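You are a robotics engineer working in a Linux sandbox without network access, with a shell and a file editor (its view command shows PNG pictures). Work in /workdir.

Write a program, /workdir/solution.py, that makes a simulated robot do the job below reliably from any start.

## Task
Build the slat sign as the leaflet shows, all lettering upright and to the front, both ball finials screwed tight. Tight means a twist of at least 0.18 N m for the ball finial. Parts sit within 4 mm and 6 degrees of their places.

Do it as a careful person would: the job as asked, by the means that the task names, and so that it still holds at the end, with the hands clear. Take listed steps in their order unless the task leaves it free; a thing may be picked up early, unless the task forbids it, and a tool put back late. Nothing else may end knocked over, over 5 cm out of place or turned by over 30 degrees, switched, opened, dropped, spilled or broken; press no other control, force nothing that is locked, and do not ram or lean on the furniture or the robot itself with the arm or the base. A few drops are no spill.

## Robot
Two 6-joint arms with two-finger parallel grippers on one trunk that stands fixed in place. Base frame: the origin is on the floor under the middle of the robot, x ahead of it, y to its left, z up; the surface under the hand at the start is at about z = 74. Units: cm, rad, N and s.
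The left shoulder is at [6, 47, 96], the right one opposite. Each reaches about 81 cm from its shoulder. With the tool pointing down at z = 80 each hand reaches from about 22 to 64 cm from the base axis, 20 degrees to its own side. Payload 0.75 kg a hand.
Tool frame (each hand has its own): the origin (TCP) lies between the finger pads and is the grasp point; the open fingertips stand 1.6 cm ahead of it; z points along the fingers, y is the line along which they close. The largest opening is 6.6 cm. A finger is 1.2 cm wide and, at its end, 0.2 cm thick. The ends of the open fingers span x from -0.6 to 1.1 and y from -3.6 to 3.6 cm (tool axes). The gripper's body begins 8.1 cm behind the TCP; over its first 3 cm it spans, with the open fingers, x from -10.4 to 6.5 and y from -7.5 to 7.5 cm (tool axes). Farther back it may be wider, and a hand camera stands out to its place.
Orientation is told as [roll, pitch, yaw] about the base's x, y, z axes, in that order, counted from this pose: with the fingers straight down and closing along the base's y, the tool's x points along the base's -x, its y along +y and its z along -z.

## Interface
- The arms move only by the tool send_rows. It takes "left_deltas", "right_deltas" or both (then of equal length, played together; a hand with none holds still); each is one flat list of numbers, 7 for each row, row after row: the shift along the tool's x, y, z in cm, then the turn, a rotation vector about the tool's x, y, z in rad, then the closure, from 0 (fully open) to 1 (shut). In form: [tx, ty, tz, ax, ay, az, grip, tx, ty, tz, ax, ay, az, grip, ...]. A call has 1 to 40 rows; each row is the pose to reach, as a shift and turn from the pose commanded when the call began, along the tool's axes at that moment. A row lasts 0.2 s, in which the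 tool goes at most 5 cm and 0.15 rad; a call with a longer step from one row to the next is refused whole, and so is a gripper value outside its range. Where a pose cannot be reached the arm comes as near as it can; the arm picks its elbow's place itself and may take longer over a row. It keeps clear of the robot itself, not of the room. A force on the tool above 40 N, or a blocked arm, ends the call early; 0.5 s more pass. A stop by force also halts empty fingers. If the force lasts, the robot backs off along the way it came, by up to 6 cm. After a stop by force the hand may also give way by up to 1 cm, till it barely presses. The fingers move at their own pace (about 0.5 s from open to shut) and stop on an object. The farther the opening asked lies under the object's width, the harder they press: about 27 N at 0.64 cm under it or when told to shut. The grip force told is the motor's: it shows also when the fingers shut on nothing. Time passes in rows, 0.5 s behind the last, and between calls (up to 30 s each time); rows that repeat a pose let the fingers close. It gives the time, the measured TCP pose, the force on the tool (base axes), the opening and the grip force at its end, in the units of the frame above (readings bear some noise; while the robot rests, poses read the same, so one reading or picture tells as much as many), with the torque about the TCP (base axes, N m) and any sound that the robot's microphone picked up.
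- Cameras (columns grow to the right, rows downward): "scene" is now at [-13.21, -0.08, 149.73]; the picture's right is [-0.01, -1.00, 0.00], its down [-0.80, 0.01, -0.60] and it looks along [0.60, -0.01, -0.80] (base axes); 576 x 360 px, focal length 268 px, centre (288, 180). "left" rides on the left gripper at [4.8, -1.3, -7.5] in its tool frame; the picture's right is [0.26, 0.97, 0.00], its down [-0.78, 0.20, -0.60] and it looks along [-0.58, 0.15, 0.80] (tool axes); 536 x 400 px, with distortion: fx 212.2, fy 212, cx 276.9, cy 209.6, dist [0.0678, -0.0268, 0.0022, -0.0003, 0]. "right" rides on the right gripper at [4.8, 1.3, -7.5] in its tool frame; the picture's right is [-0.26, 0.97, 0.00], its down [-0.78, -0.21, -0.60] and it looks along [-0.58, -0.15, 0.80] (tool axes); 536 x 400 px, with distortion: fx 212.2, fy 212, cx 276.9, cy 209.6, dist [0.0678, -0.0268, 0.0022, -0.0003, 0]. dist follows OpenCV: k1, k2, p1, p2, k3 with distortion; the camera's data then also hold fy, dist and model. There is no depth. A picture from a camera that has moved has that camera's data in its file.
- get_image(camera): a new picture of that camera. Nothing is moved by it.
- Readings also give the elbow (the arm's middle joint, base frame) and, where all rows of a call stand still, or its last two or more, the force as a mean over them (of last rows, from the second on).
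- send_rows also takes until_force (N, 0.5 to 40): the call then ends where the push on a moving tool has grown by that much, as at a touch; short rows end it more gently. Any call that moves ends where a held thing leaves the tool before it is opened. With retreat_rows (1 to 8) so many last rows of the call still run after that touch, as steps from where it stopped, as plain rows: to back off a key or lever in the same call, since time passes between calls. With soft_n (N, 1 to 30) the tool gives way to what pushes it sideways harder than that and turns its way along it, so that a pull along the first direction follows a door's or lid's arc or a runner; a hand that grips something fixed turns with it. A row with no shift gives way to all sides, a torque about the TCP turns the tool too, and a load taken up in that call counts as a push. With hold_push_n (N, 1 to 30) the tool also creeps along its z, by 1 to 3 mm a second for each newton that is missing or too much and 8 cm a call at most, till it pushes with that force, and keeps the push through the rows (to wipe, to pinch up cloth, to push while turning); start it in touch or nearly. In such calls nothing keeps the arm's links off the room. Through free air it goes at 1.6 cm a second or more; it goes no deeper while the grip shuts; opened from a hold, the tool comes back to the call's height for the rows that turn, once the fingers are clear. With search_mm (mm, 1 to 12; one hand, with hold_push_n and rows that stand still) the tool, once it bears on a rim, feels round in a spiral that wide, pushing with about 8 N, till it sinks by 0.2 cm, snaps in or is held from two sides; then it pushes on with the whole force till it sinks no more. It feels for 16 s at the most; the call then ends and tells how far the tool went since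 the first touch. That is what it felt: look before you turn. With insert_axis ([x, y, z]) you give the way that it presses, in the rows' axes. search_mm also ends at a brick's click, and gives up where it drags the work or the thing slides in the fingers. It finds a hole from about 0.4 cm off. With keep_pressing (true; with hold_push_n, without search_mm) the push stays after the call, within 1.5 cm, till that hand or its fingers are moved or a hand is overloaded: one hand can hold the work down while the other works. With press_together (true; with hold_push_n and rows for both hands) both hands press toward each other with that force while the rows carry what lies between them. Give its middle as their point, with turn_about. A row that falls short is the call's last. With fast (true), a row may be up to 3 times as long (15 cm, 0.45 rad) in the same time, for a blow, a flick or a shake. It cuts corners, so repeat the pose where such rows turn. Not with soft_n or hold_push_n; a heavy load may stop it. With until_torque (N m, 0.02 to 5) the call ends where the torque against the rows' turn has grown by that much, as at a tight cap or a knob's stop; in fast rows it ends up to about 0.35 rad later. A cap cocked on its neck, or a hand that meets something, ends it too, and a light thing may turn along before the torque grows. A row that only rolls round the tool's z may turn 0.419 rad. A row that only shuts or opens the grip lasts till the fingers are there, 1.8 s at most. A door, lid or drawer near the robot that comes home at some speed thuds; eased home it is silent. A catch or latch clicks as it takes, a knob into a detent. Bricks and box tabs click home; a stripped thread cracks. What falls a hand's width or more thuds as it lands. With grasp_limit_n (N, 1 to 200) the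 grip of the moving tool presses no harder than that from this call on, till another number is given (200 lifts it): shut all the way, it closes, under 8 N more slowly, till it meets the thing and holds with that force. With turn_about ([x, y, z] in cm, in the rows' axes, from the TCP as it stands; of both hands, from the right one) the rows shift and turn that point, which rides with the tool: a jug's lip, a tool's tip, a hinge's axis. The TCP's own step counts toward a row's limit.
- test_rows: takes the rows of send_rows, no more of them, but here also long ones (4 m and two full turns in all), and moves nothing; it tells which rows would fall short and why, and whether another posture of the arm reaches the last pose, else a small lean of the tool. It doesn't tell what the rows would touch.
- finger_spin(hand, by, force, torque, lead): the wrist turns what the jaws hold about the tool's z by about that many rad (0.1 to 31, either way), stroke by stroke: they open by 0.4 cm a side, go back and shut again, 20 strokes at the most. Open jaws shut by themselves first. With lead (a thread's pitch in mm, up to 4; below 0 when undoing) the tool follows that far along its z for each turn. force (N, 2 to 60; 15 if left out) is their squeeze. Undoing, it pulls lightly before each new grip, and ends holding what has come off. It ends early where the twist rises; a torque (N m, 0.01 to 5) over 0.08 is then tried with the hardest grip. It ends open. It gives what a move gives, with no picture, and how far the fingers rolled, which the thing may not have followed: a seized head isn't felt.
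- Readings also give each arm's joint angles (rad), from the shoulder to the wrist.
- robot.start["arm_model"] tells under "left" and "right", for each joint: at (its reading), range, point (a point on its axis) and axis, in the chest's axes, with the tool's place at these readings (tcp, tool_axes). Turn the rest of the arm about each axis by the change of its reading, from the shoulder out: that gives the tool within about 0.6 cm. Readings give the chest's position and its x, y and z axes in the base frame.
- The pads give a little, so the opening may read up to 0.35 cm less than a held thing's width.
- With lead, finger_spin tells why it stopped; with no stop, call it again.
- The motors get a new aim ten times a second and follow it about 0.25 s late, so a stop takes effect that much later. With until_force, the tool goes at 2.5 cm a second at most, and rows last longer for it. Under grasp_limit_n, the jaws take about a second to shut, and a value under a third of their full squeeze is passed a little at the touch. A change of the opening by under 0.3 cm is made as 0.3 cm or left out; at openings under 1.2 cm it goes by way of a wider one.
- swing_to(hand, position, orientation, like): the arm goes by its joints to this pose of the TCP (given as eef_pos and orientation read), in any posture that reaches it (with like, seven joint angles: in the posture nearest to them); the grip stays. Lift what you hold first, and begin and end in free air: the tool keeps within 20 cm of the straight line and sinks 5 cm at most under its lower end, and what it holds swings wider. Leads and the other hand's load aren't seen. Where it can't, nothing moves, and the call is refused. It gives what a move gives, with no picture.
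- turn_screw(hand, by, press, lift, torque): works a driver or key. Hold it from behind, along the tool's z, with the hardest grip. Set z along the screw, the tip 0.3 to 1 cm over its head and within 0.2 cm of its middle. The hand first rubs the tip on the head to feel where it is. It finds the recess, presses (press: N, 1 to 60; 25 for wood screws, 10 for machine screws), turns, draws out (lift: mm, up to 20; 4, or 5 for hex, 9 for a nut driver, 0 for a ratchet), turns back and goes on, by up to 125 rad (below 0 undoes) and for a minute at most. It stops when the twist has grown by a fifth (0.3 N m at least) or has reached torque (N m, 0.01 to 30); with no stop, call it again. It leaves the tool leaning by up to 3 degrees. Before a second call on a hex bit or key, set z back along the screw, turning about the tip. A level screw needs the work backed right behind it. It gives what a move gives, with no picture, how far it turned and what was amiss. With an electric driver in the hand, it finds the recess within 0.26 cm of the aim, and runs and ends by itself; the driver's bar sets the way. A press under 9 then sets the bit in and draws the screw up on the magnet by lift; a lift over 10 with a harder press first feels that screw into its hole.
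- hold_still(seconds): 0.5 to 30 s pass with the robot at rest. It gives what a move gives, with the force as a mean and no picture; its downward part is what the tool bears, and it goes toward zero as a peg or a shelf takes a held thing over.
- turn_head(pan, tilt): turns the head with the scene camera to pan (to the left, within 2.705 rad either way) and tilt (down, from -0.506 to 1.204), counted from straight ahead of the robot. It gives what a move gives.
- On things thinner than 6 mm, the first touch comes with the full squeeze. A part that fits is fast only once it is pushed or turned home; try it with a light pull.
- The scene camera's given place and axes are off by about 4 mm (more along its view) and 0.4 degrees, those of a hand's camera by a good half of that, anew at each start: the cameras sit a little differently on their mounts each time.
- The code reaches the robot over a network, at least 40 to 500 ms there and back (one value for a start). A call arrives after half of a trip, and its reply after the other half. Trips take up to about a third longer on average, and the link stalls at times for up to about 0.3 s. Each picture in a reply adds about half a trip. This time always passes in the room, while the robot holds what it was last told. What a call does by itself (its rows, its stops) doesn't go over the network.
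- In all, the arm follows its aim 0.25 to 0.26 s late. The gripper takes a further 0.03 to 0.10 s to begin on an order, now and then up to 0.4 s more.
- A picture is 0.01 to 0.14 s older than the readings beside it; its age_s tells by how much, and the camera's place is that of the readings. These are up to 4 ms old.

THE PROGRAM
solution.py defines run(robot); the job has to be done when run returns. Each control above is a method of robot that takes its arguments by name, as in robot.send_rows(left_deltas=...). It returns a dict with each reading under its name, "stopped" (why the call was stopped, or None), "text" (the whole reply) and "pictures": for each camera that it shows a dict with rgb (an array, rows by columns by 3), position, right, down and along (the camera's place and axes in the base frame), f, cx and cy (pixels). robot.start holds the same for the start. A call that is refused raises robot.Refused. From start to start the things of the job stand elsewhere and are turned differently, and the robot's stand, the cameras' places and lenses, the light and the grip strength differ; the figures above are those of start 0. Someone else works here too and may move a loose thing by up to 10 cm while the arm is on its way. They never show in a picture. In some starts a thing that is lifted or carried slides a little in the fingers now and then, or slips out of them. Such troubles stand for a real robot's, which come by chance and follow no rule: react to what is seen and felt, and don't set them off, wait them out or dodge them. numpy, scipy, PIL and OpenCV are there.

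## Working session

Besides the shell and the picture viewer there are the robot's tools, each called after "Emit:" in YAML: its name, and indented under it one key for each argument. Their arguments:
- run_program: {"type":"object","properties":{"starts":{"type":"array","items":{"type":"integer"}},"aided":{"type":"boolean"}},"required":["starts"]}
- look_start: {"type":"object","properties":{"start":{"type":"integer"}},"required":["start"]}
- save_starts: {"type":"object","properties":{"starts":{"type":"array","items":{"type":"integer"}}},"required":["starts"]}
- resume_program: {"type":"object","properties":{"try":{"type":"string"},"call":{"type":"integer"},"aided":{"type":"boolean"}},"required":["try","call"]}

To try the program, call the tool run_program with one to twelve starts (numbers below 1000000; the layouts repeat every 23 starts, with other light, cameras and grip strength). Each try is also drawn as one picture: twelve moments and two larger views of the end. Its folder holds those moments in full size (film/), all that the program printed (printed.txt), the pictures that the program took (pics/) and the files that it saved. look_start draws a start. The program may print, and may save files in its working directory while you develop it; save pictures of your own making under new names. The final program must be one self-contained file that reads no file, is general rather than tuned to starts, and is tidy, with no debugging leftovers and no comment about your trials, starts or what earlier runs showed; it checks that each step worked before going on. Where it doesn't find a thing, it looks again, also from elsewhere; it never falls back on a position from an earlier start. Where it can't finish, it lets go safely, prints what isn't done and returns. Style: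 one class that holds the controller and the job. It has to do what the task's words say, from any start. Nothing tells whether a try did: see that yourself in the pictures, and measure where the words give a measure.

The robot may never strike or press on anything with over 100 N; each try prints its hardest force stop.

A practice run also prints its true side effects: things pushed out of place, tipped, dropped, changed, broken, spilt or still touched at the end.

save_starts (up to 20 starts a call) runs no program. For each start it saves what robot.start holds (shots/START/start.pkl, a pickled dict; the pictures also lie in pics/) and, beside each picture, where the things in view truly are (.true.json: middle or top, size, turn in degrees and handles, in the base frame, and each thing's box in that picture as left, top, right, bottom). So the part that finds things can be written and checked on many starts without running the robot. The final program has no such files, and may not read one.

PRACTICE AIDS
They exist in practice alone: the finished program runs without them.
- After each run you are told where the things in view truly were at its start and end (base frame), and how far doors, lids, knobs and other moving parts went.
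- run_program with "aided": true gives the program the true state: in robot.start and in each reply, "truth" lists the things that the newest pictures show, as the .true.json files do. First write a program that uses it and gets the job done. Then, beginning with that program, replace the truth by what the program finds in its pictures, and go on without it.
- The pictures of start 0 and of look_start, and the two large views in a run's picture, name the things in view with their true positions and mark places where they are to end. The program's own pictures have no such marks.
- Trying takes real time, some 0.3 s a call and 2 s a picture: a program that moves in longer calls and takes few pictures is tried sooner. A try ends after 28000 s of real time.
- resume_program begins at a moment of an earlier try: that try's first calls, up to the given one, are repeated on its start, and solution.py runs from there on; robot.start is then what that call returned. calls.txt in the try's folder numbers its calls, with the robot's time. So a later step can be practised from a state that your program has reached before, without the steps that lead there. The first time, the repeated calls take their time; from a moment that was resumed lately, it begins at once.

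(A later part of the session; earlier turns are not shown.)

View /workdir/tmp/m.png

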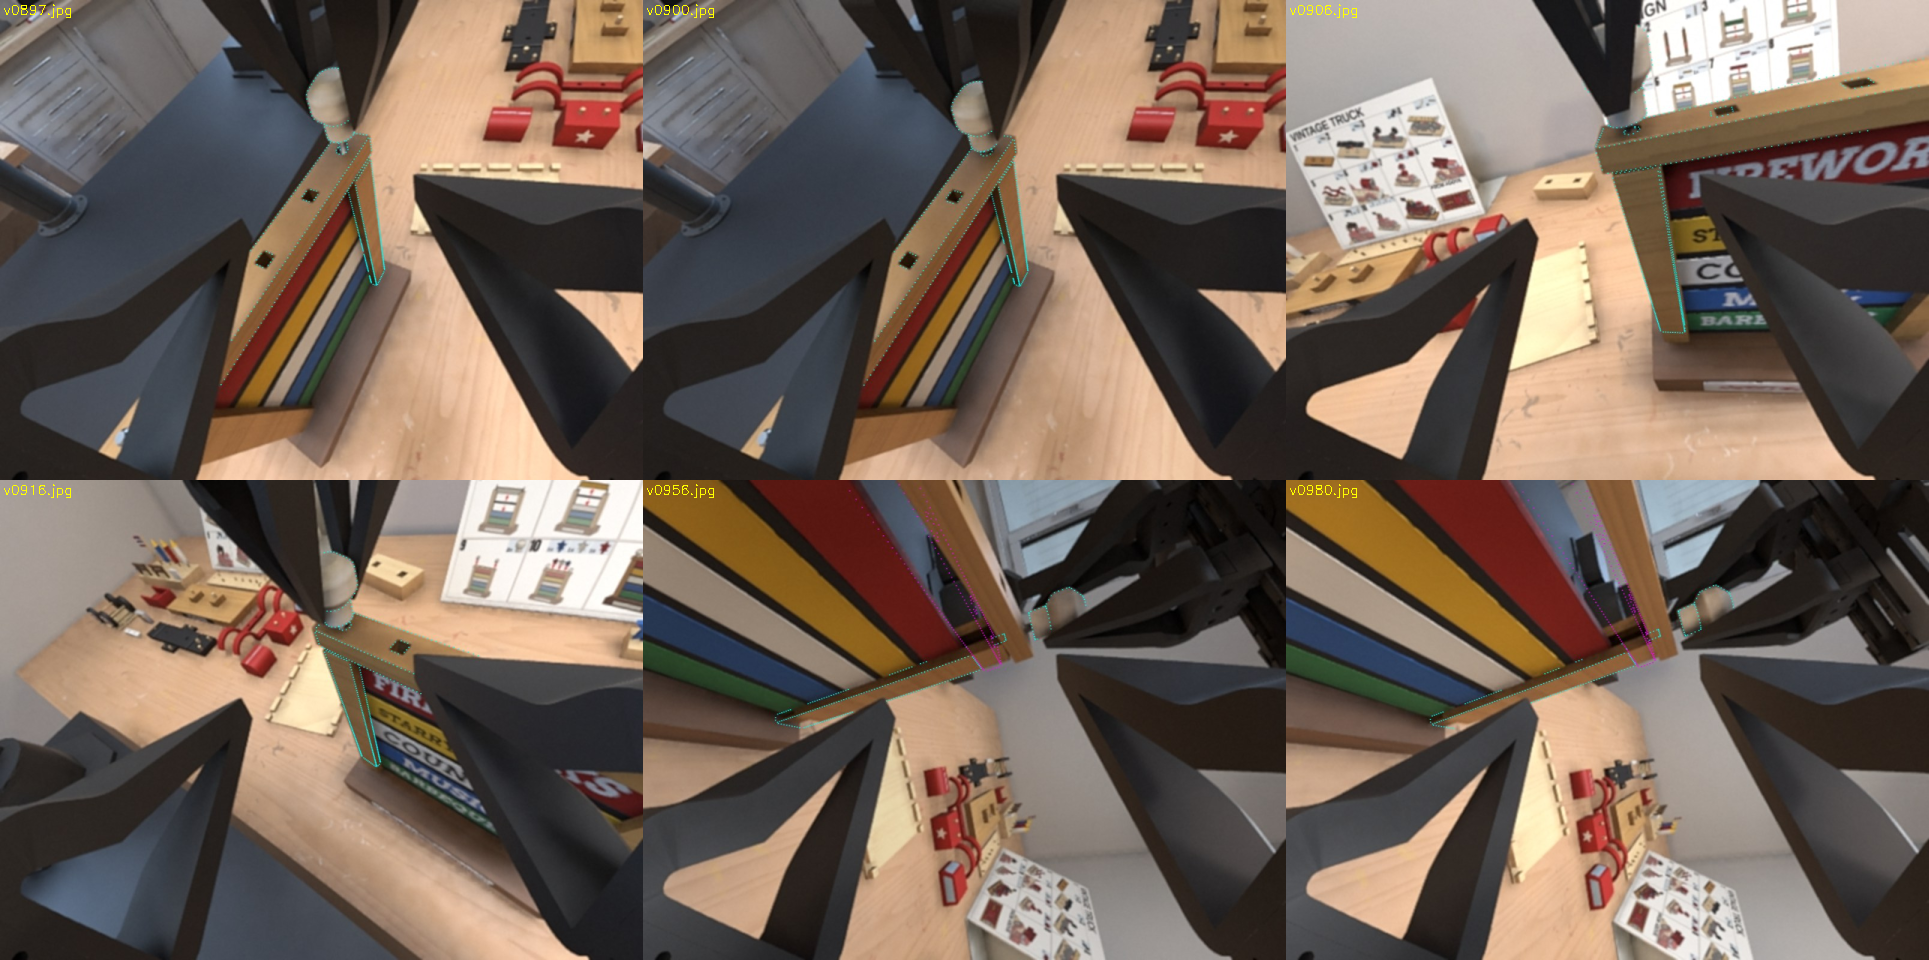

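```bash
cd /workdir && ls && wc -l src/*
```

```text
old
pics
runs
shots
snaps
solution.py
src
start0
tmp
tools
    72 src/00_head.py
   137 src/10_geo.py
   203 src/20_shapes.py
    68 src/25_holds.py
   245 src/30_vision.py
   200 src/40_frames.py
   271 src/45_look.py
   235 src/50_move.py
    90 src/55_find.py
   179 src/57_handle.py
   119 src/60_haul.py
   398 src/70_job.py
  2217 total
```

```bash
cd /workdir && cat src/70_job*
```

```text
    # ---------------------------------------------------------------------- fitting the parts

    def doubt_after_look(self, arm, part, joint):
        """The variance that an arm's picture would leave in how a part lies to its supports."""
        nodes = [part, *joint.supports]
        motions = np.array([self.motion(node) for node in nodes]) - self.motion(arm.camera)
        misses = np.concatenate([
            np.c_[np.eye(3), np.cross(place, np.eye(3))] * [[1], [1], [0.5]]
            @ (motions[0] - motions[1 + np.argmin([gaps(place, [node]) for node in nodes[1:]])])
            for place in apply(part.world, joint.points)])
        marks, rows = marks_of(arm.view, nodes, self.blockers()), np.zeros((0, len(self.cov)))
        if len(marks.owner):
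            rows = np.einsum("nk,nka,nam->nm", marks.normals * np.sqrt(marks.trust)[:, None],
                             trace(arm.view, marks)[1], motions[marks.owner], optimize=True)
        across = misses @ self.cov @ rows.T
        return np.trace(misses @ self.cov @ misses.T - across @ np.linalg.solve(
            np.eye(len(rows)) + rows @ self.cov @ rows.T, across.T))

    def vantages(self, arm, part, joint):
        """Postures for an arm, sorted by how well they show a part, also once it has entered."""
        holder, stops, goal = arm.other, [arm.other.q], part.world
        if holder.held:
            goal = shift(z=joint.path[-1][2]) @ self.entry(joint)
            stops.append(self.posture(holder, goal @ inv(part.world) @ holder.hand.world))
        places = apply((part.world + goal) / 2, joint.points)
        aim, heading, lean, spin, distance = grid(
            np.arange(len(places) + 1), np.arange(0, 360, 20) * DEG, np.arange(40, 90, 15) * DEG,
            np.arange(4) * np.pi / 2, [14, 18, 23])
        targets = np.r_[places, [places.mean(0)]][aim]
        eyes = pose(targets) @ leaning(heading, lean, spin) @ shift(z=-distance)
        postures = self.posture(arm, eyes @ turn(Y, 12 * DEG) @ pose(-arm.lens[:3, 3]))
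        costs = (0.1 * distance + 0.5 * np.abs(postures[:, [3, 5]]).sum(1)
                 + 3 * self.random.random(len(aim))
                 + np.maximum(10 - gaps(eyes[:, :3, 3], [part, *joint.supports]), 0))
        options = list(self.choose(arm, postures[:, None], costs, need=1.2, enough=2, count=30))
        postures = postures[options]
        q, cov, doubts = arm.q, self.cov.copy(), np.zeros(len(postures))
        for node in (arm.hand, holder.hand):
            self.loosen(node, WOBBLE)
        for holder.q, (k, arm.q) in itertools.product(stops, enumerate(postures)):
            self.refresh()
            crowded = self.clearance(arm, arm.q)[0] < 0.5
            doubts[k] += self.doubt_after_look(arm, part, joint) + crowded
        arm.q, holder.q, self.cov = q, stops[0], cov
        self.refresh()
        if options: print('vantage', np.sqrt(np.sort(doubts)[[0, len(doubts) // 2]] / len(places) / len(stops)) * 10, [round(v[options[np.argmin(doubts)]]) for v in (aim, heading / DEG, lean / DEG, spin / DEG, distance)]) #D
        return postures[np.argsort(doubts)]

    def misses(self, part, joint, frame):
        """How far the points of a part that count lie from their places at a frame, in its axes."""
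        return apply(inv(frame) @ part.world, joint.points) - joint.points

    def watch(self, arm, part, joint):
        """Looks at a part and its supports; tells whether they show as expected."""
        for post in self.posts:
            if among(post, joint.supports):
                self.loosen(post, [0, 0, 0, 0.002, 0.002, 0])
        seen = self.look(arm, [part, *joint.supports])
        print('#', self.robot.n(), 'seen', len(seen), self.misses(part, joint, joint.seat() @ joint.way).round(2).tolist(), doubt(self, part, joint.supports[0])[:3] * 10, self.shares) #D
        return among(part, seen) and len(seen) > 1

    def rounds(self, arm, part, joint):
        """Takes an arm to a few of the best vantages in turn."""
        best = self.vantages(arm, part, joint)[:12]
        return itertools.islice((q for q in best if self.travel(arm, q)), 4)

    def entry(self, joint, tilted=False):
        """The pose at which a part begins to go in; a strip goes in tilted, with one end first."""
        entry = pose(joint.dither) @ joint.seat() @ shift(z=joint.depth) @ joint.way
        return entry @ joint.flip @ joint.tilt @ joint.flip if tilted else entry

    def lies_well(self, arm):
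        """Tells whether a held part has not turned much between the pads."""
        return abs(twist(arm.grasp.rest)[4]) < 0.4

    def seats_of(self, joint):
        """The poses in which a part may be let go, their costs, and the way down to each."""
        drops = joint.ways[:, 2, 3]
        return joint.seat() @ joint.ways, 3 * drops, joint.rise - drops

    def choose_way(self, arm, joint):
        """Settles which way round a held part goes in, and from how high it is let go."""
        seats = self.lies_well(arm) and self.seats_in_reach(arm, *self.seats_of(joint))
        if not seats:
            self.empty_hands()
        require(seats, "a part lay askew in the hand")
        way = joint.ways[seats[0]]
        joint.way, joint.drop = pose(axes=way[:3, :3]), way[2, 3]

    def carry(self, arm, part, joint):
        """Carries a part to over its entry, with a look at how it lies in the hand."""
        self.choose_way(arm, joint)
        joint.flip = flips = turn(Z, [0, np.pi])
        tools = self.entry(joint, True) @ inv(part.world) @ arm.hand.world
        best = self.posture(arm, shift(z=joint.over) @ tools)[:, 2].argmax()
        joint.flip = flips[best]
        goals = self.posture(arm, shift(z=joint.over + np.array([3.5, 2.2, 1.2])) @ tools[best])
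        require(any(self.travel(arm, goal) for goal in goals),
                f"there is no way to place the {part.name}")
        self.loosen(arm.grasp, SLIP)
        self.unsettle(self.foot, 0.5 * NUDGE)
        self.watch(arm, part, joint)

    def line_up(self, arm, part, joint):
        """Brings a part over its entry while the other hand watches; returns its miss, if seen."""
        def over():
            return shift(z=joint.over) @ self.entry(joint, True)

        if not any(self.watch(arm.other, part, joint) for _ in self.rounds(arm.other, part, joint)):
            return None
        for _ in range(4):
            require(self.lies_well(arm), f"the {part.name} turned in the hand")
            self.settle(arm, part, over(), joint.points, 0.7 * joint.play, 0.015)
            self.watch(arm, part, joint)
            if not self.watch(arm.other, part, joint):
                return None
            miss = length(self.misses(part, joint, over())[:, :2]).max()
            if miss < joint.play:
                break
        return miss

    def thread(self, arm, part, joint):
        """Moves a part along the path into its place; returns how much too high it stays.

        The path sways to spread the posts, and the more so if they lean toward each other.
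        """
        tops = [apply(post.world, POST_HEIGHT * Z) for post in self.posts]
        narrow = np.clip(POST_X - length(tops[1] - tops[0]) / 2, 0, 0.3)
        start = apply(self.entry(joint, True), joint.points).mean(0)
        axes = (self.entry(joint) @ joint.flip)[:3, :3]
        for point in joint.path:
            goal = start + axes @ (point + narrow * (point[0] > 0) * X)
            for _ in range(1 if point is joint.path[-1] else 3):
                middle = apply(part.world, joint.points).mean(0)
                short = self.slide(arm, goal - middle, middle, 0.25, free=False)
                print('   path', short, self.reply[arm.name + '_ft_force']) #D
                if length(short * (1, 1, 0.4)) < 0.14:
                    break
        return -short[2]

    def enter(self, arm, part, joint):
        """Starts a part into its place. Tight fits are first seen from two sides.

        After two misses, the aim wanders round the place in a spiral.
        """
        self.grip(arm.other, OPEN)
        unseen = 0
        for attempt in range(12):
            spread = np.clip(0.05 * (joint.tries - 1), 0, 0.15)
            joint.dither = spread * rot(2.4 * joint.tries * Z)[0]
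            miss = self.line_up(arm, part, joint)
            unseen = unseen + 1 if miss is None else 0
            require(unseen < 2, f"the {part.name} and its place do not show")
            if unseen or miss > 3 * joint.play or (attempt == 0 and joint.play < 0.07):
                continue
            short = self.thread(arm, part, joint)
            self.loosen(arm.grasp, SLIP)
            seen = self.watch(arm.other, part, joint)
            misses = self.misses(part, joint, self.entry(joint))
            print('in', attempt, -misses[:, 2]) #D
            if (seen and short < 0.6 and -misses[:, 2].max() > min(0.4, 0.7 * joint.depth)
                    and length(misses[:, :2]).max() < 0.6):
                return
            joint.tries += 1
            rise = joint.over + 0.3 - min(misses[:, 2].min(), 0) - 0.3 * joint.path[-1][2]
            self.slide(arm, rise * Z, free=False)
        raise RuntimeError(f"the {part.name} does not go in")

    def seat(self, arm, part, joint):
        """Lowers a part that has entered, pushes it home or lets it slide there, and checks it."""
        goal = joint.seat() @ joint.way @ shift(z=joint.drop)
        if joint.over > STUD:
            self.park(arm.other)
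            self.steer(arm, shift(z=0.4) @ goal @ inv(part.world) @ arm.hand.world)
        middle = apply(part.world, joint.points).mean(0)
        self.slide(arm, (apply(goal, joint.points).mean(0) - middle) * Z, middle, 0.3, free=False)
        print('down', self.reply[arm.name + '_ft_force'], self.misses(part, joint, goal).round(2).tolist()) #D
        if joint.push:
            self.press(arm, -joint.push * Z, middle)
            print('push', self.reply[arm.name + '_ft_force'], self.misses(part, joint, goal).round(2).tolist()) #D
            self.press(arm, -2 * Z, middle)
        self.loosen(arm.grasp, SLIP)
        self.watch(arm, part, joint)
        print('home', self.misses(part, joint, goal).round(2).tolist()) #D
        require(self.misses(part, joint, goal)[:, 2].max() < min(0.65 * joint.depth, 2.5),
                f"the {part.name} stuck on its way")
        rest = inv(joint.parent.world) @ joint.seat() @ joint.way
        self.put(part, rest, joint.sigma, joint.parent)
        self.let_go(arm)
        require(any(self.shows(self.picture(arm), part) for _ in self.rounds(arm, part, joint)),
                f"the {part.name} is not in its place")
        print('after', twist(inv(joint.seat() @ joint.way) @ part.world) * np.repeat([1, 1 / DEG], 3)) #D

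    def mount(self, parts, joint):
        """Sets one of these parts in its place and returns it; goes on where a mishap left off."""
        for part in parts:
            if part.parent is joint.parent:
                return part
        arm = next((arm for arm in self.arms if arm.held), None)
        if not arm:
            arm, part, hold = self.plan(parts, *self.seats_of(joint))
            self.take(arm, part, hold)
        self.carry(arm, self.part, joint)
        self.enter(arm, self.part, joint)
        self.seat(arm, self.part, joint)
        return self.part

    def steady(self, arm, post):
        """Grips a post of the sign from outside."""
        holds, = post.holds
        best = self.choose(arm, self.posture(arm, post.world @ holds.held), holds.cost,
                           width=holds.opening[0])
        require(best, "no hand can hold the sign")
        hold = some(holds, *best)
        self.grip(arm, hold.opening)
        require(self.hover(arm, post.world @ hold.held[2], 5) and self.look(arm, [post, self.foot]),
                "there is no way to hold the sign")
        self.close_on(arm, post, hold)

    def regrip(self, arm, finial):
        """Rolls the open fingers back, and shuts them round the axis of a finial on its stud."""
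        def miss():
            return apply(finial.world, BALL) - arm.hand.world[:3, 3]

        self.grip(arm, 5.2)
        if length(miss()[:2]) > 0.6 and miss()[2] > -2:
            self.slide(arm, 3 * Z)
        self.roll(arm, arm.side * arm.q[5] - STROKE / 2)
        self.loosen(self.foot, [0.05, 0.05, 0, 0, 0, 0.004])
        self.loosen(finial.parent, [0, 0, 0, 0.003, 0.003, 0])
        self.loosen(finial, [0.02, 0.02, 0.1, 0.003, 0.003, 0])
        if not among(finial, self.look(arm, [finial, finial.parent, self.rail])):
            return False
        for _ in range(4):
            if length(miss() * (1, 1, 0.5)) > 0.12:
                self.slide(arm, miss())
        self.grip(arm, 0)
        print('#', self.robot.n(), 'regrip', miss(), arm.width, finial.rest[2, 3] - POST_HEIGHT - RAIL_HEIGHT, self.shares) #D
        return arm.width > 2.2

    def stroke(self, arm, idle):
        """Rolls the wrist on till its range ends, the twist is ample or the grip slips.

        It returns the greatest twist over the idle torques, read while the finial ran freely.
        """
        twists, peak, left = [0.0], 0.0, STROKE
        while left > 0.2 and peak < AMPLE_TWIST:
            step = 0.3 if twists[-1] < 0.06 else 0.07
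            if step > 0.1:
                start = arm.hand.world[:3, 3]
            done = self.roll(arm, step)
            torque = -arm.hand.world[:3, 2] @ self.reply[arm.name + "_torque"]
            if step > 0.1:
                idle.append(torque)
            twists.append(torque - min(np.median(idle), MOST_IDLE))
            peak = max(peak, np.mean(twists[-2:]))
            left = min(left - step, 1.5 if peak > 0.15 else STROKE)
            if not done or twists[-1] < peak - 0.12 or length(arm.hand.world[:3, 3] - start) > 0.25:
                break
        print('   stroke', peak, np.median(idle), arm.q[5], np.array(twists[1:]) if peak > 0.07 else '', arm.hand.world[:3, 3] - start) #D
        return peak

    def screw(self, finial):
        """Turns a finial tight stroke by stroke, while the other hand holds the sign."""
        far, = (post for post in self.posts if post is not finial.parent)
        arm = min(self.arms, key=lambda arm: length((arm.base.world - finial.world)[:3, 3]))
        self.park(arm.other)
        goal = self.posture(arm, finial.world @ pose(BALL + 4 * Z, DOWN))
        require(self.travel(arm, np.r_[goal[:5], arm.side * STROKE / 2]),
                "no hand reaches the finial from above")
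        self.steady(arm.other, far)
        idle, peaks = [], [0.0]
        while len(peaks) < 20 and max(peaks) < AMPLE_TWIST and (np.array(peaks) > 0.15).sum() < 4:
            peaks.append(self.stroke(arm, idle) if self.regrip(arm, finial) else 0.0)
        self.grip(arm, 5.2)
        self.slide(arm, 4 * Z, pace=1)
        self.let_go(arm.other)
        require(max(peaks) > TIGHT + 0.01, "a finial is not tight")

    def gate(self):
        """The frame midway between the tops of the two posts."""
        left, right = sorted((apply(post.world, POST_HEIGHT * Z) for post in self.posts),
                             key=lambda point: point @ self.foot.world[:3, 0])
        return upright(*(left + right) / 2, np.arctan2(*(right - left)[1::-1]))

    def steps(self):
        """The leaflet's steps, each as the parts that will do and the joint for one of them."""
        def joint(parent, seat, depth, points, play, sigma, over=0.4, **extra):
            return SimpleNamespace(**{
                "parent": parent, "seat": seat, "depth": depth, "points": np.array(points, float),
                "play": play, "sigma": sigma, "supports": [parent], "ways": np.eye(4)[None],
                "over": over, "rise": depth + over + 2, "tilt": np.eye(4), "path": [-Z],
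                "push": 0, "tries": 0, "dither": 0 * Z, **extra})

        foot, rail, flips = self.foot, self.rail, turn(Z, [0, np.pi])
        for x, yaw in ((-POST_X, 0), (POST_X, np.pi)):
            yield self.posts, joint(
                foot, lambda: foot.world @ upright(x, 0, FOOT_HEIGHT, yaw), TENON, [-TENON * Z],
                0.06, [0.03, 0.03, 0.05, 0.01, 0.01, 0.02], push=12)
        depth, drops = POST_HEIGHT, shift(z=np.arange(0.2, 10, 0.7))
        either_way = np.concatenate(drops[:, None] @ flips)
        for slat in self.slats:
            for parts, height, ways in ((self.spacers, SPACER_HEIGHT, either_way),
                                        ([slat], SLAT_HEIGHT, drops)):
                yield parts, joint(
                    foot, lambda: self.gate() @ shift(z=-depth), depth, [-8.4 * X, 8.4 * X], 0.12,
                    [0.1, 0.1, 0.2, 0.015, 0.015, 0.004], supports=self.posts, ways=ways,
                    over=STUD + 0.4, tilt=shift(8.4) @ turn(Y, 4 * DEG) @ shift(-8.4),
                    path=[(0, 0, 0.6), (-0.3, 0, -0.4), (0.28, 0, -0.7), (0.25, 0, -2.1)])
                depth -= height
        yield [rail], joint(
            foot, self.gate, STUD, [-POST_X * X, POST_X * X], 0.08,
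            [0.1, 0.1, 0.1, 0.01, 0.005, 0.008], supports=self.posts, ways=flips, push=8)
        for post in self.posts:
            yield self.finials, joint(
                post, lambda: post.world @ shift(z=POST_HEIGHT + STUD - 0.3), 0.3, [0 * Z], 0.06,
                [0.05, 0.05, 0.2, 0.01, 0.01, 0], supports=[post, rail], over=0.3, path=[-0.55 * Z],
                ways=turn(Z, np.arange(8) * np.pi / 4))
        for star, x in zip(self.stars, (-STAR_PITCH, 0, STAR_PITCH)):
            yield [star], joint(
                rail, lambda: self.front(rail) @ shift(x, 0, RAIL_HEIGHT), 1.1, [-1.1 * Z], 0.05,
                [0.03, 0.03, 0.1, 0.02, 0.02, 0.04], over=0.25, path=[-0.85 * Z], push=10)

    def front(self, part):
        """The frame of a part that is the same both ways round, turned to face as the foot does."""
        return part.world @ turn(Z, np.pi * (part.world[:3, 0] @ self.foot.world[:3, 0] < 0))

    def build(self, parts, joint):
        """Does one step of the leaflet."""
        if not self.built and not self.children(self.foot):
            self.haul_foot()
            save(self, 'haul'); print('foot', xyt(self.foot.world)) #D
        part = self.mount([part for part in parts if not among(part, self.built)], joint)
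        if among(part, self.finials):
            save(self, f'on{len(self.built)}') #D
            self.screw(part)
        self.built.append(part)
        save(self, f'{len(self.built)}') #D

    def draw_back(self):
        for arm in self.free_arms():
            if arm.hold:
                self.let_go(arm)
        for arm in self.arms:
            if arm.held:
                self.draw_out(arm)
        for arm in self.arms + self.arms[:1]:
            self.park(arm)

    def recover(self):
        """Draws the hands back after a mishap, and makes sure of the foot and the part in work."""
        self.draw_back()
        if self.part is not self.foot and not any(arm.held for arm in self.arms):
            self.seek(self.part)
        if not self.built or any(arm.held for arm in self.arms):
            self.seek(self.foot)

    def persist(self, step, *arguments):
        """Runs a step, and after a mishap runs it again, a few times."""
        for attempt in range(6):
            try:
                if attempt:
                    self.recover()
                return step(*arguments)
            except (RuntimeError, self.robot.Refused) as error:
                trouble = str(error)
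                print('#', self.robot.n(), 'TROUBLE', trouble); save(self, f'trouble{self.robot.n()}') #D
        raise RuntimeError(trouble)

    def assemble(self):
        done = len(self.built) #D
        for parts, joint in self.steps():
            if (done := done - 1) >= 0: continue #D
            self.persist(self.build, parts, joint)

    def work(self):
        try:
            self.survey()
            save(self, 'survey') #D
            self.clear_way()
            save(self, 'clear') #D
            self.assemble()
            print("The sign is built.")
        except Exception as error:
            print(traceback.format_exc()) #D
            save(self, 'fail') #D
            left = [part.name for part in self.parts[1:] if not among(part, self.built)]
            print(f"The sign is not finished: {error}. Still to be done: {', '.join(left)}.")
        for step in (self.draw_back, self.empty_hands, self.draw_back):
            try:
                step()
            except Exception as error:
                print(f"On leaving the work: {error}.")


def run(robot):
    SignBuilder(robot).work()
```

```bash
cd /workdir && cat src/57_handle* src/55_find*
```

```text
    # ------------------------------------------------------------------------ taking the parts

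    def hover(self, arm, tool, distance):
        """Goes to about this far behind a tool pose."""
        inward = unit((arm.base.world - tool)[:3, 3] * (1, 1, 0))
        draw, rise = grid([0, 2, 4, 7], [0, 3, -2])
        tools = pose(np.outer(draw, inward) + np.outer(rise, Z)) @ tool @ shift(z=-distance)
        postures = self.posture(arm, tools)
        return any(self.travel(arm, postures[i]) for i in self.choose(
            arm, postures[:, None], draw + np.abs(rise), 0.3, count=3, ignore=[self.surroundings]))

    def come_near(self, arm, part, tool, opening):
        """Nears a part in two stages, and checks at each that it is still there."""
        self.part = part
        self.park(arm.other)
        self.grip(arm, opening)
        self.unsettle(lineage(part)[-1], 0.5 * NUDGE)
        for distance in (11, 4.5):
            require(self.hover(arm, tool(), distance), f"there is no way to the {part.name}")
            seen = self.shows(self.picture(arm), part)
            print('#', self.robot.n(), 'near' if seen else 'NOT SEEN', part.name, distance, self.shares) #D
            require(seen, f"the {part.name} is not where it was")

    def placings(self, arm, part, ways, opening, seats, costs, rises, **options):
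        """The cheapest of these seats and ways of holding at which a hand can set a part down.

        It returns {cost: (seat, way)}. The costs come as a row for each seat.
        """
        seat, way = grid(np.arange(len(seats)), np.arange(len(ways)))
        tools = seats[seat, None] @ ways[way]
        ups = shift(z=np.outer((rises + np.zeros(len(seats)))[seat], [0.15, 0.4, 0.7, 1]))
        paths = self.posture(arm, np.concatenate([tools, ups @ tools[:, 2:]], 1))
        best = self.choose(arm, paths, costs.ravel(), enough=0.6, width=opening,
                           ignore=[part, self.surroundings, *arm.other.body], **options)
        return {cost + 1e-9 * i: (seat[i], way[i]) for i, cost in best.items()}

    def plan(self, parts, seats, costs, rises):
        """The best (arm, part, hold) to take one of these parts to one of these seats."""
        options = {}
        for arm, part in itertools.product(self.arms, parts):
            for holds in part.holds:
                tools, opening = part.world @ holds.taken, holds.opening[0]
                tools = np.concatenate([tools, shift(z=holds.lift[0]) @ tools[:, 2:]], 1)
                takes = self.choose(
                    arm, self.posture(arm, tools), holds.cost, enough=0.3, count=200,
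                    width=opening, ignore=[self.surroundings, *arm.other.body])
                if takes:
                    holds, totals = some(holds, [*takes]), np.add.outer(costs, [*takes.values()])
                    for cost, (_, way) in self.placings(
                            arm, part, holds.held, opening, seats, totals, rises).items():
                        options[cost] = arm, part, some(holds, way)
        require(options, f"no hand can take the {parts[0].name} to its place")
        arm, part, hold = options[min(options)]; self.cost = min(options); print('plan', part.name, arm.name, twist(hold.taken[2] @ pose(TIP)), min(options)) #D
        return options[min(options)]

    def seats_in_reach(self, arm, seats, costs, rises):
        """The best few of these seats for a held part, as it now lies in the hand."""
        part, hold = arm.held, arm.hold
        ways = hold.held @ inv(hold.held[2]) @ inv(part.world) @ arm.hand.world
        best = self.placings(arm, part, ways[None], hold.opening, seats, costs, rises,
                             need=-0.25, stretch=0.04, count=6)
        return [seat for seat, _ in best.values()]

    def close_on(self, arm, part, hold):
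        """Goes the last bit to a part and grips it."""
        _, before, grasp = part.world @ hold.taken
        self.settle(arm, arm.hand, before, [TIP], 0.1)
        for _ in range(2):
            tip = apply(arm.hand.world, TIP)
            if length(self.slide(arm, apply(grasp, TIP) - tip, tip)) < 0.15:
                break
        arm.hold = hold
        self.grip(arm, 0)
        print('take', part.name, arm.name, 'short', apply(grasp, TIP) - apply(arm.hand.world, TIP), 'width', arm.width, self.reply[arm.name + '_grasp_force']) #D
        require(abs(arm.width + 0.15 - hold.width) < 0.4, f"the fingers missed the {part.name}")

    def take(self, arm, part, hold):
        """Grips a part and lifts it till it is seen to be clear of its place."""
        def lowest():
            return apply(part.world, part.shape.points)[:, 2].min()

        self.come_near(arm, part, lambda: part.world @ hold.taken[2], hold.opening)
        self.close_on(arm, part, hold)
        level, part.home = lowest() + hold.lift, (part.parent, part.rest)
        pads = hold.held[2] @ hold.pads
        off = twist(inv(part.world @ pads) @ arm.hand.world @ hold.pads) * (1, 0, 1, 0, 1, 0)
        self.put(arm.grasp, hold.pads, SLIP + hold.roll, arm.hand)
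        self.put(part, inv(pads @ untwist(off)), 0, arm.grasp)
        arm.held = part
        for _ in range(3):
            if lowest() < level - 1:
                self.slide(arm, (level - lowest()) * Z, pace=0.8)
                self.look(arm, [part])
                print('#', self.robot.n(), 'held', arm.width, twist(arm.grasp.rest), self.shares) #D

    def let_go(self, arm):
        """Opens the fingers and draws them off what they hold."""
        hold, arm.hold, arm.held = arm.hold, None, None
        self.grip(arm, hold.opening)
        self.slide(arm, arm.hand.world[:3, :3] @ (inv(hold.held[2]) @ hold.held[0])[:3, 3], pace=1)

    def draw_out(self, arm):
        """Raises a held part till it is clear, tilted if need be. If it cannot, it lets go."""
        part, (tilt, rise) = arm.held, grid([0, 0.15, -0.15, 0.3, -0.3], np.arange(25.0))
        tools = shift(z=rise) @ part.world @ turn(Y, tilt) @ inv(part.world) @ arm.hand.world
        best = self.choose(arm, self.posture(arm, tools)[:, None], rise + 40 * np.abs(tilt), 0.2,
                           stretch=0.04, ignore=[self.surroundings, *arm.other.body])
        if best:
            self.steer(arm, tools[min(best)])
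        else:
            self.put(part, part.world, 0)
            part.known = False
            self.let_go(arm)

    def flaws(self, part, arms, places):
        """How far a part at these places is in the foot's way, or beyond these arms' easy reach."""
        points = apply(places, part.shape.balls[:, :3])
        spans = np.min([length((points.mean(1) - arm.base.world[:3, 3])[:, :2]) for arm in arms], 0)
        return (np.maximum(22 - np.abs(points[..., 1] - SITE[1]).min(1), 0)
                + np.maximum(points[..., 0].max(1) - 46, 0) + np.maximum(spans - 50, 0)), spans

    def berths(self, part, arms, stances, worst=np.inf):
        """The free places on the table for a part in these stances, and their costs."""
        x, y, yaw = grid(np.arange(24, 50, 2.0), np.arange(-44, 42, 2.0), np.arange(12) * np.pi / 6)
        seats = np.concatenate(upright(x, y, TABLE, yaw) @ stances[:, None])
        room = gaps(apply(seats, part.shape.balls[:, :3]), self.obstacles(part)).min(1)
        flaws, spans = self.flaws(part, arms, seats)
        good = (room > 3.2) & (flaws < worst)
        return seats[good], (5 * flaws + 0.2 * spans * (flaws > 0) - room.clip(max=6))[good]

    def set_down(self, arm, seats, costs):
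        """Sets a held part down at one of these places."""
        part = arm.held
        grasp = inv(part.world) @ arm.hand.world
        reached = (seats[k] for k in self.seats_in_reach(arm, seats, costs, 3)
                   if self.travel(arm, self.posture(arm, shift(z=4) @ seats[k] @ grasp)))
        seat = next(reached, None)
        require(seat is not None, f"there is no way to set the {part.name} down")
        self.look(arm, [part])
        self.settle(arm, part, shift(z=1) @ seat, [0 * Z], 0.4)
        self.slide(arm, ((seat - part.world)[2, 3] - 0.1) * Z, free=False)
        self.lay(part, part.world, 0.2)
        self.let_go(arm)
        print('set', part.name, xyt(seat), xyt(part.world)) #D
        require(self.shows(self.picture(arm), part), f"the {part.name} did not stay put")

    def set_aside(self, part, arms):
        """Stands a part out of the foot's way, where one of these arms reaches it well.

        If no hand can take it all the way, it goes in stages.
        """
        self.empty_hands()
        for _ in range(6):
            worst = self.flaws(part, arms, part.world[None])[0] - 2
            seats, costs = self.berths(part, arms, part.stances[:1], worst)
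            if not len(seats):
                return
            arm, _, hold = self.plan([part], seats, costs, 3)
            self.take(arm, part, hold)
            self.set_down(arm, seats, costs)

    def empty_hands(self):
        """Puts down what the hands hold, in whatever stance they can, if need be on one end."""
        for arm, pitch in itertools.product(self.arms, (0, 0.4, -0.4, 0.8, -0.8)):
            if arm.held:
                rests = stances(arm.held.shape, turn(Y, pitch) @ arm.held.stances[:3])
                seats, costs = self.berths(arm.held, [arm], np.r_[rests, shift(z=1.2) @ rests])
                costs = costs + 20 * (seats[:, 2, 3] - seats[:, 2, 2])
                if self.seats_in_reach(arm, seats, costs, 3):
                    self.set_down(arm, seats, costs)
        require(len(self.free_arms()) == 2, "there is no place to put a part down")

    def clear_way(self):
        """Sets the rail aside, and each finial on the side of the arm that is to screw it on."""
        self.finials.sort(key=lambda part: -part.world[1, 3])
        self.persist(self.set_aside, self.rail, self.arms)
        self.persist(self.set_aside, self.finials[1], [self.right])
        self.persist(self.set_aside, self.finials[0], [self.left])

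    # ------------------------------------------------------------------------- finding things

    def free_arms(self):
        return [arm for arm in self.arms if not arm.held]

    def lookouts(self):
        """Yields views of the whole work: the head's, then a few from each free hand."""
        yield self.picture()
        for arm in self.free_arms():
            for x, y, z, heading, lean in LOOKOUTS:
                tool = shift(x, y * arm.side, z) @ leaning(heading * arm.side * DEG, lean * DEG)
                if self.travel(arm, self.posture(arm, tool)):
                    yield self.picture(arm)
            self.park(arm)

    def survey(self):
        """Finds the kit from the head, then learns each arm's errors from what its camera sees."""
        for arm in self.arms:
            self.observe(arm.view, arm.fingers)
        for arm in self.arms:
            self.anchor(arm, (24, 52 * arm.side, 107))
        self.read(self.robot.turn_head(pan=0, tilt=0.85))
        things = [self.spacer_rack, self.slat_rack, self.foot, self.post_rack, self.star_rack,
                  self.leaflet, self.rail, *self.finials]
        for view in self.lookouts():
            if view.camera is self.scene or self.observe(view, self.parts):
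                for thing in things:
                    if not thing.known:
                        self.find(view, thing)
                self.read_labels(view)
        missing = [thing.name for thing in things if not thing.known]
        require(not missing, f"the {', '.join(missing)} could not be found")
        require(len(self.slats[0].colour) == len(self.stars[0].colour) == 1,
                "the colours are not clear")
        self.surroundings.shape = surroundings_shape(self.slat_rack.world[1, 3] + 11)

    def read_labels(self, view):
        if self.foot.known:
            self.read_label(view)
        for rack, parts, colours in ((self.slat_rack, self.slats, SLATS),
                                     (self.star_rack, self.stars, STARS)):
            if rack.known and len(parts[0].colour) > 1:
                self.name_colours(view, parts, colours)

    def views_round(self, place):
        """Yields views of a place from the nearest free hand, twice, and from the head."""
        heading, lean, spin, distance = grid(np.arange(0, 360, 30) * DEG, [0, 0.25, 0.5, 0.75],
                                             np.arange(4) * np.pi / 2, [22, 29])
        eyes = pose(place) @ leaning(heading, lean, spin) @ shift(z=-distance) @ turn(Y, 20 * DEG)
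        arm = min(self.free_arms(), key=lambda arm: length(arm.base.world[:3, 3] - place))
        self.park(arm.other)
        postures = self.posture(arm, eyes @ pose(-arm.lens[:3, 3]))
        for _ in range(2):
            costs = 8 * lean + 0.1 * distance + 5 * self.random.random(len(lean))
            if any(self.travel(arm, postures[i])
                   for i in self.choose(arm, postures[:, None], costs, 2, 3, count=4)):
                self.grip(arm, OPEN)
                yield self.picture(arm)
        self.park(arm)
        yield self.picture()

    def kin(self, part):
        """The parts that stand on the same thing as this one."""
        return [other for other in self.parts if lineage(other)[-1] is lineage(part)[-1]]

    def shows(self, view, part, least=0.42):
        """Tells whether a view shows a part in its place, by its edges and its colour."""
        if not among(part, self.observe(view, self.kin(part), least=least)):
            return False
        points = [point * (1, 0, 1) - 0.25 * Z for point, _, weight in part.probes if weight > 0]
        tints = self.tints_at(view, part, points) if part.colour else None
        if tints is not None and likeness(tints, part.colour[0]).mean() < 0.7: print('   colour', part.name, likeness(tints, part.colour[0]).mean(), np.median(tints, 0)) #D
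        return tints is None or likeness(tints, part.colour[0]).mean() > 0.3

    def spot(self, part):
        """Looks for a part in its place, and round there; tells whether it was found."""
        for view in self.views_round(apply(part.world, part.shape.middle)):
            if part.parent and len(self.kin(part)) > 1 and not self.observe(view, self.kin(part)):
                self.find(view, lineage(part)[-1], 12)
            if self.shows(view, part, 0.5) or self.find(view, part, 12, part is not self.foot):
                return True
        return False

    def seek(self, part):
        """Makes sure where a part is. If it is not near its last place, it is sought all over."""
        finds = (self.find(view, part, None, part is not self.foot) for view in self.lookouts())
        require(self.spot(part) or any(found and self.spot(part) for found in finds),
                f"the {part.name} is lost")
        print('#', self.robot.n(), 'sought', part.name, twist(part.world), part.parent and part.parent.name) #D
```

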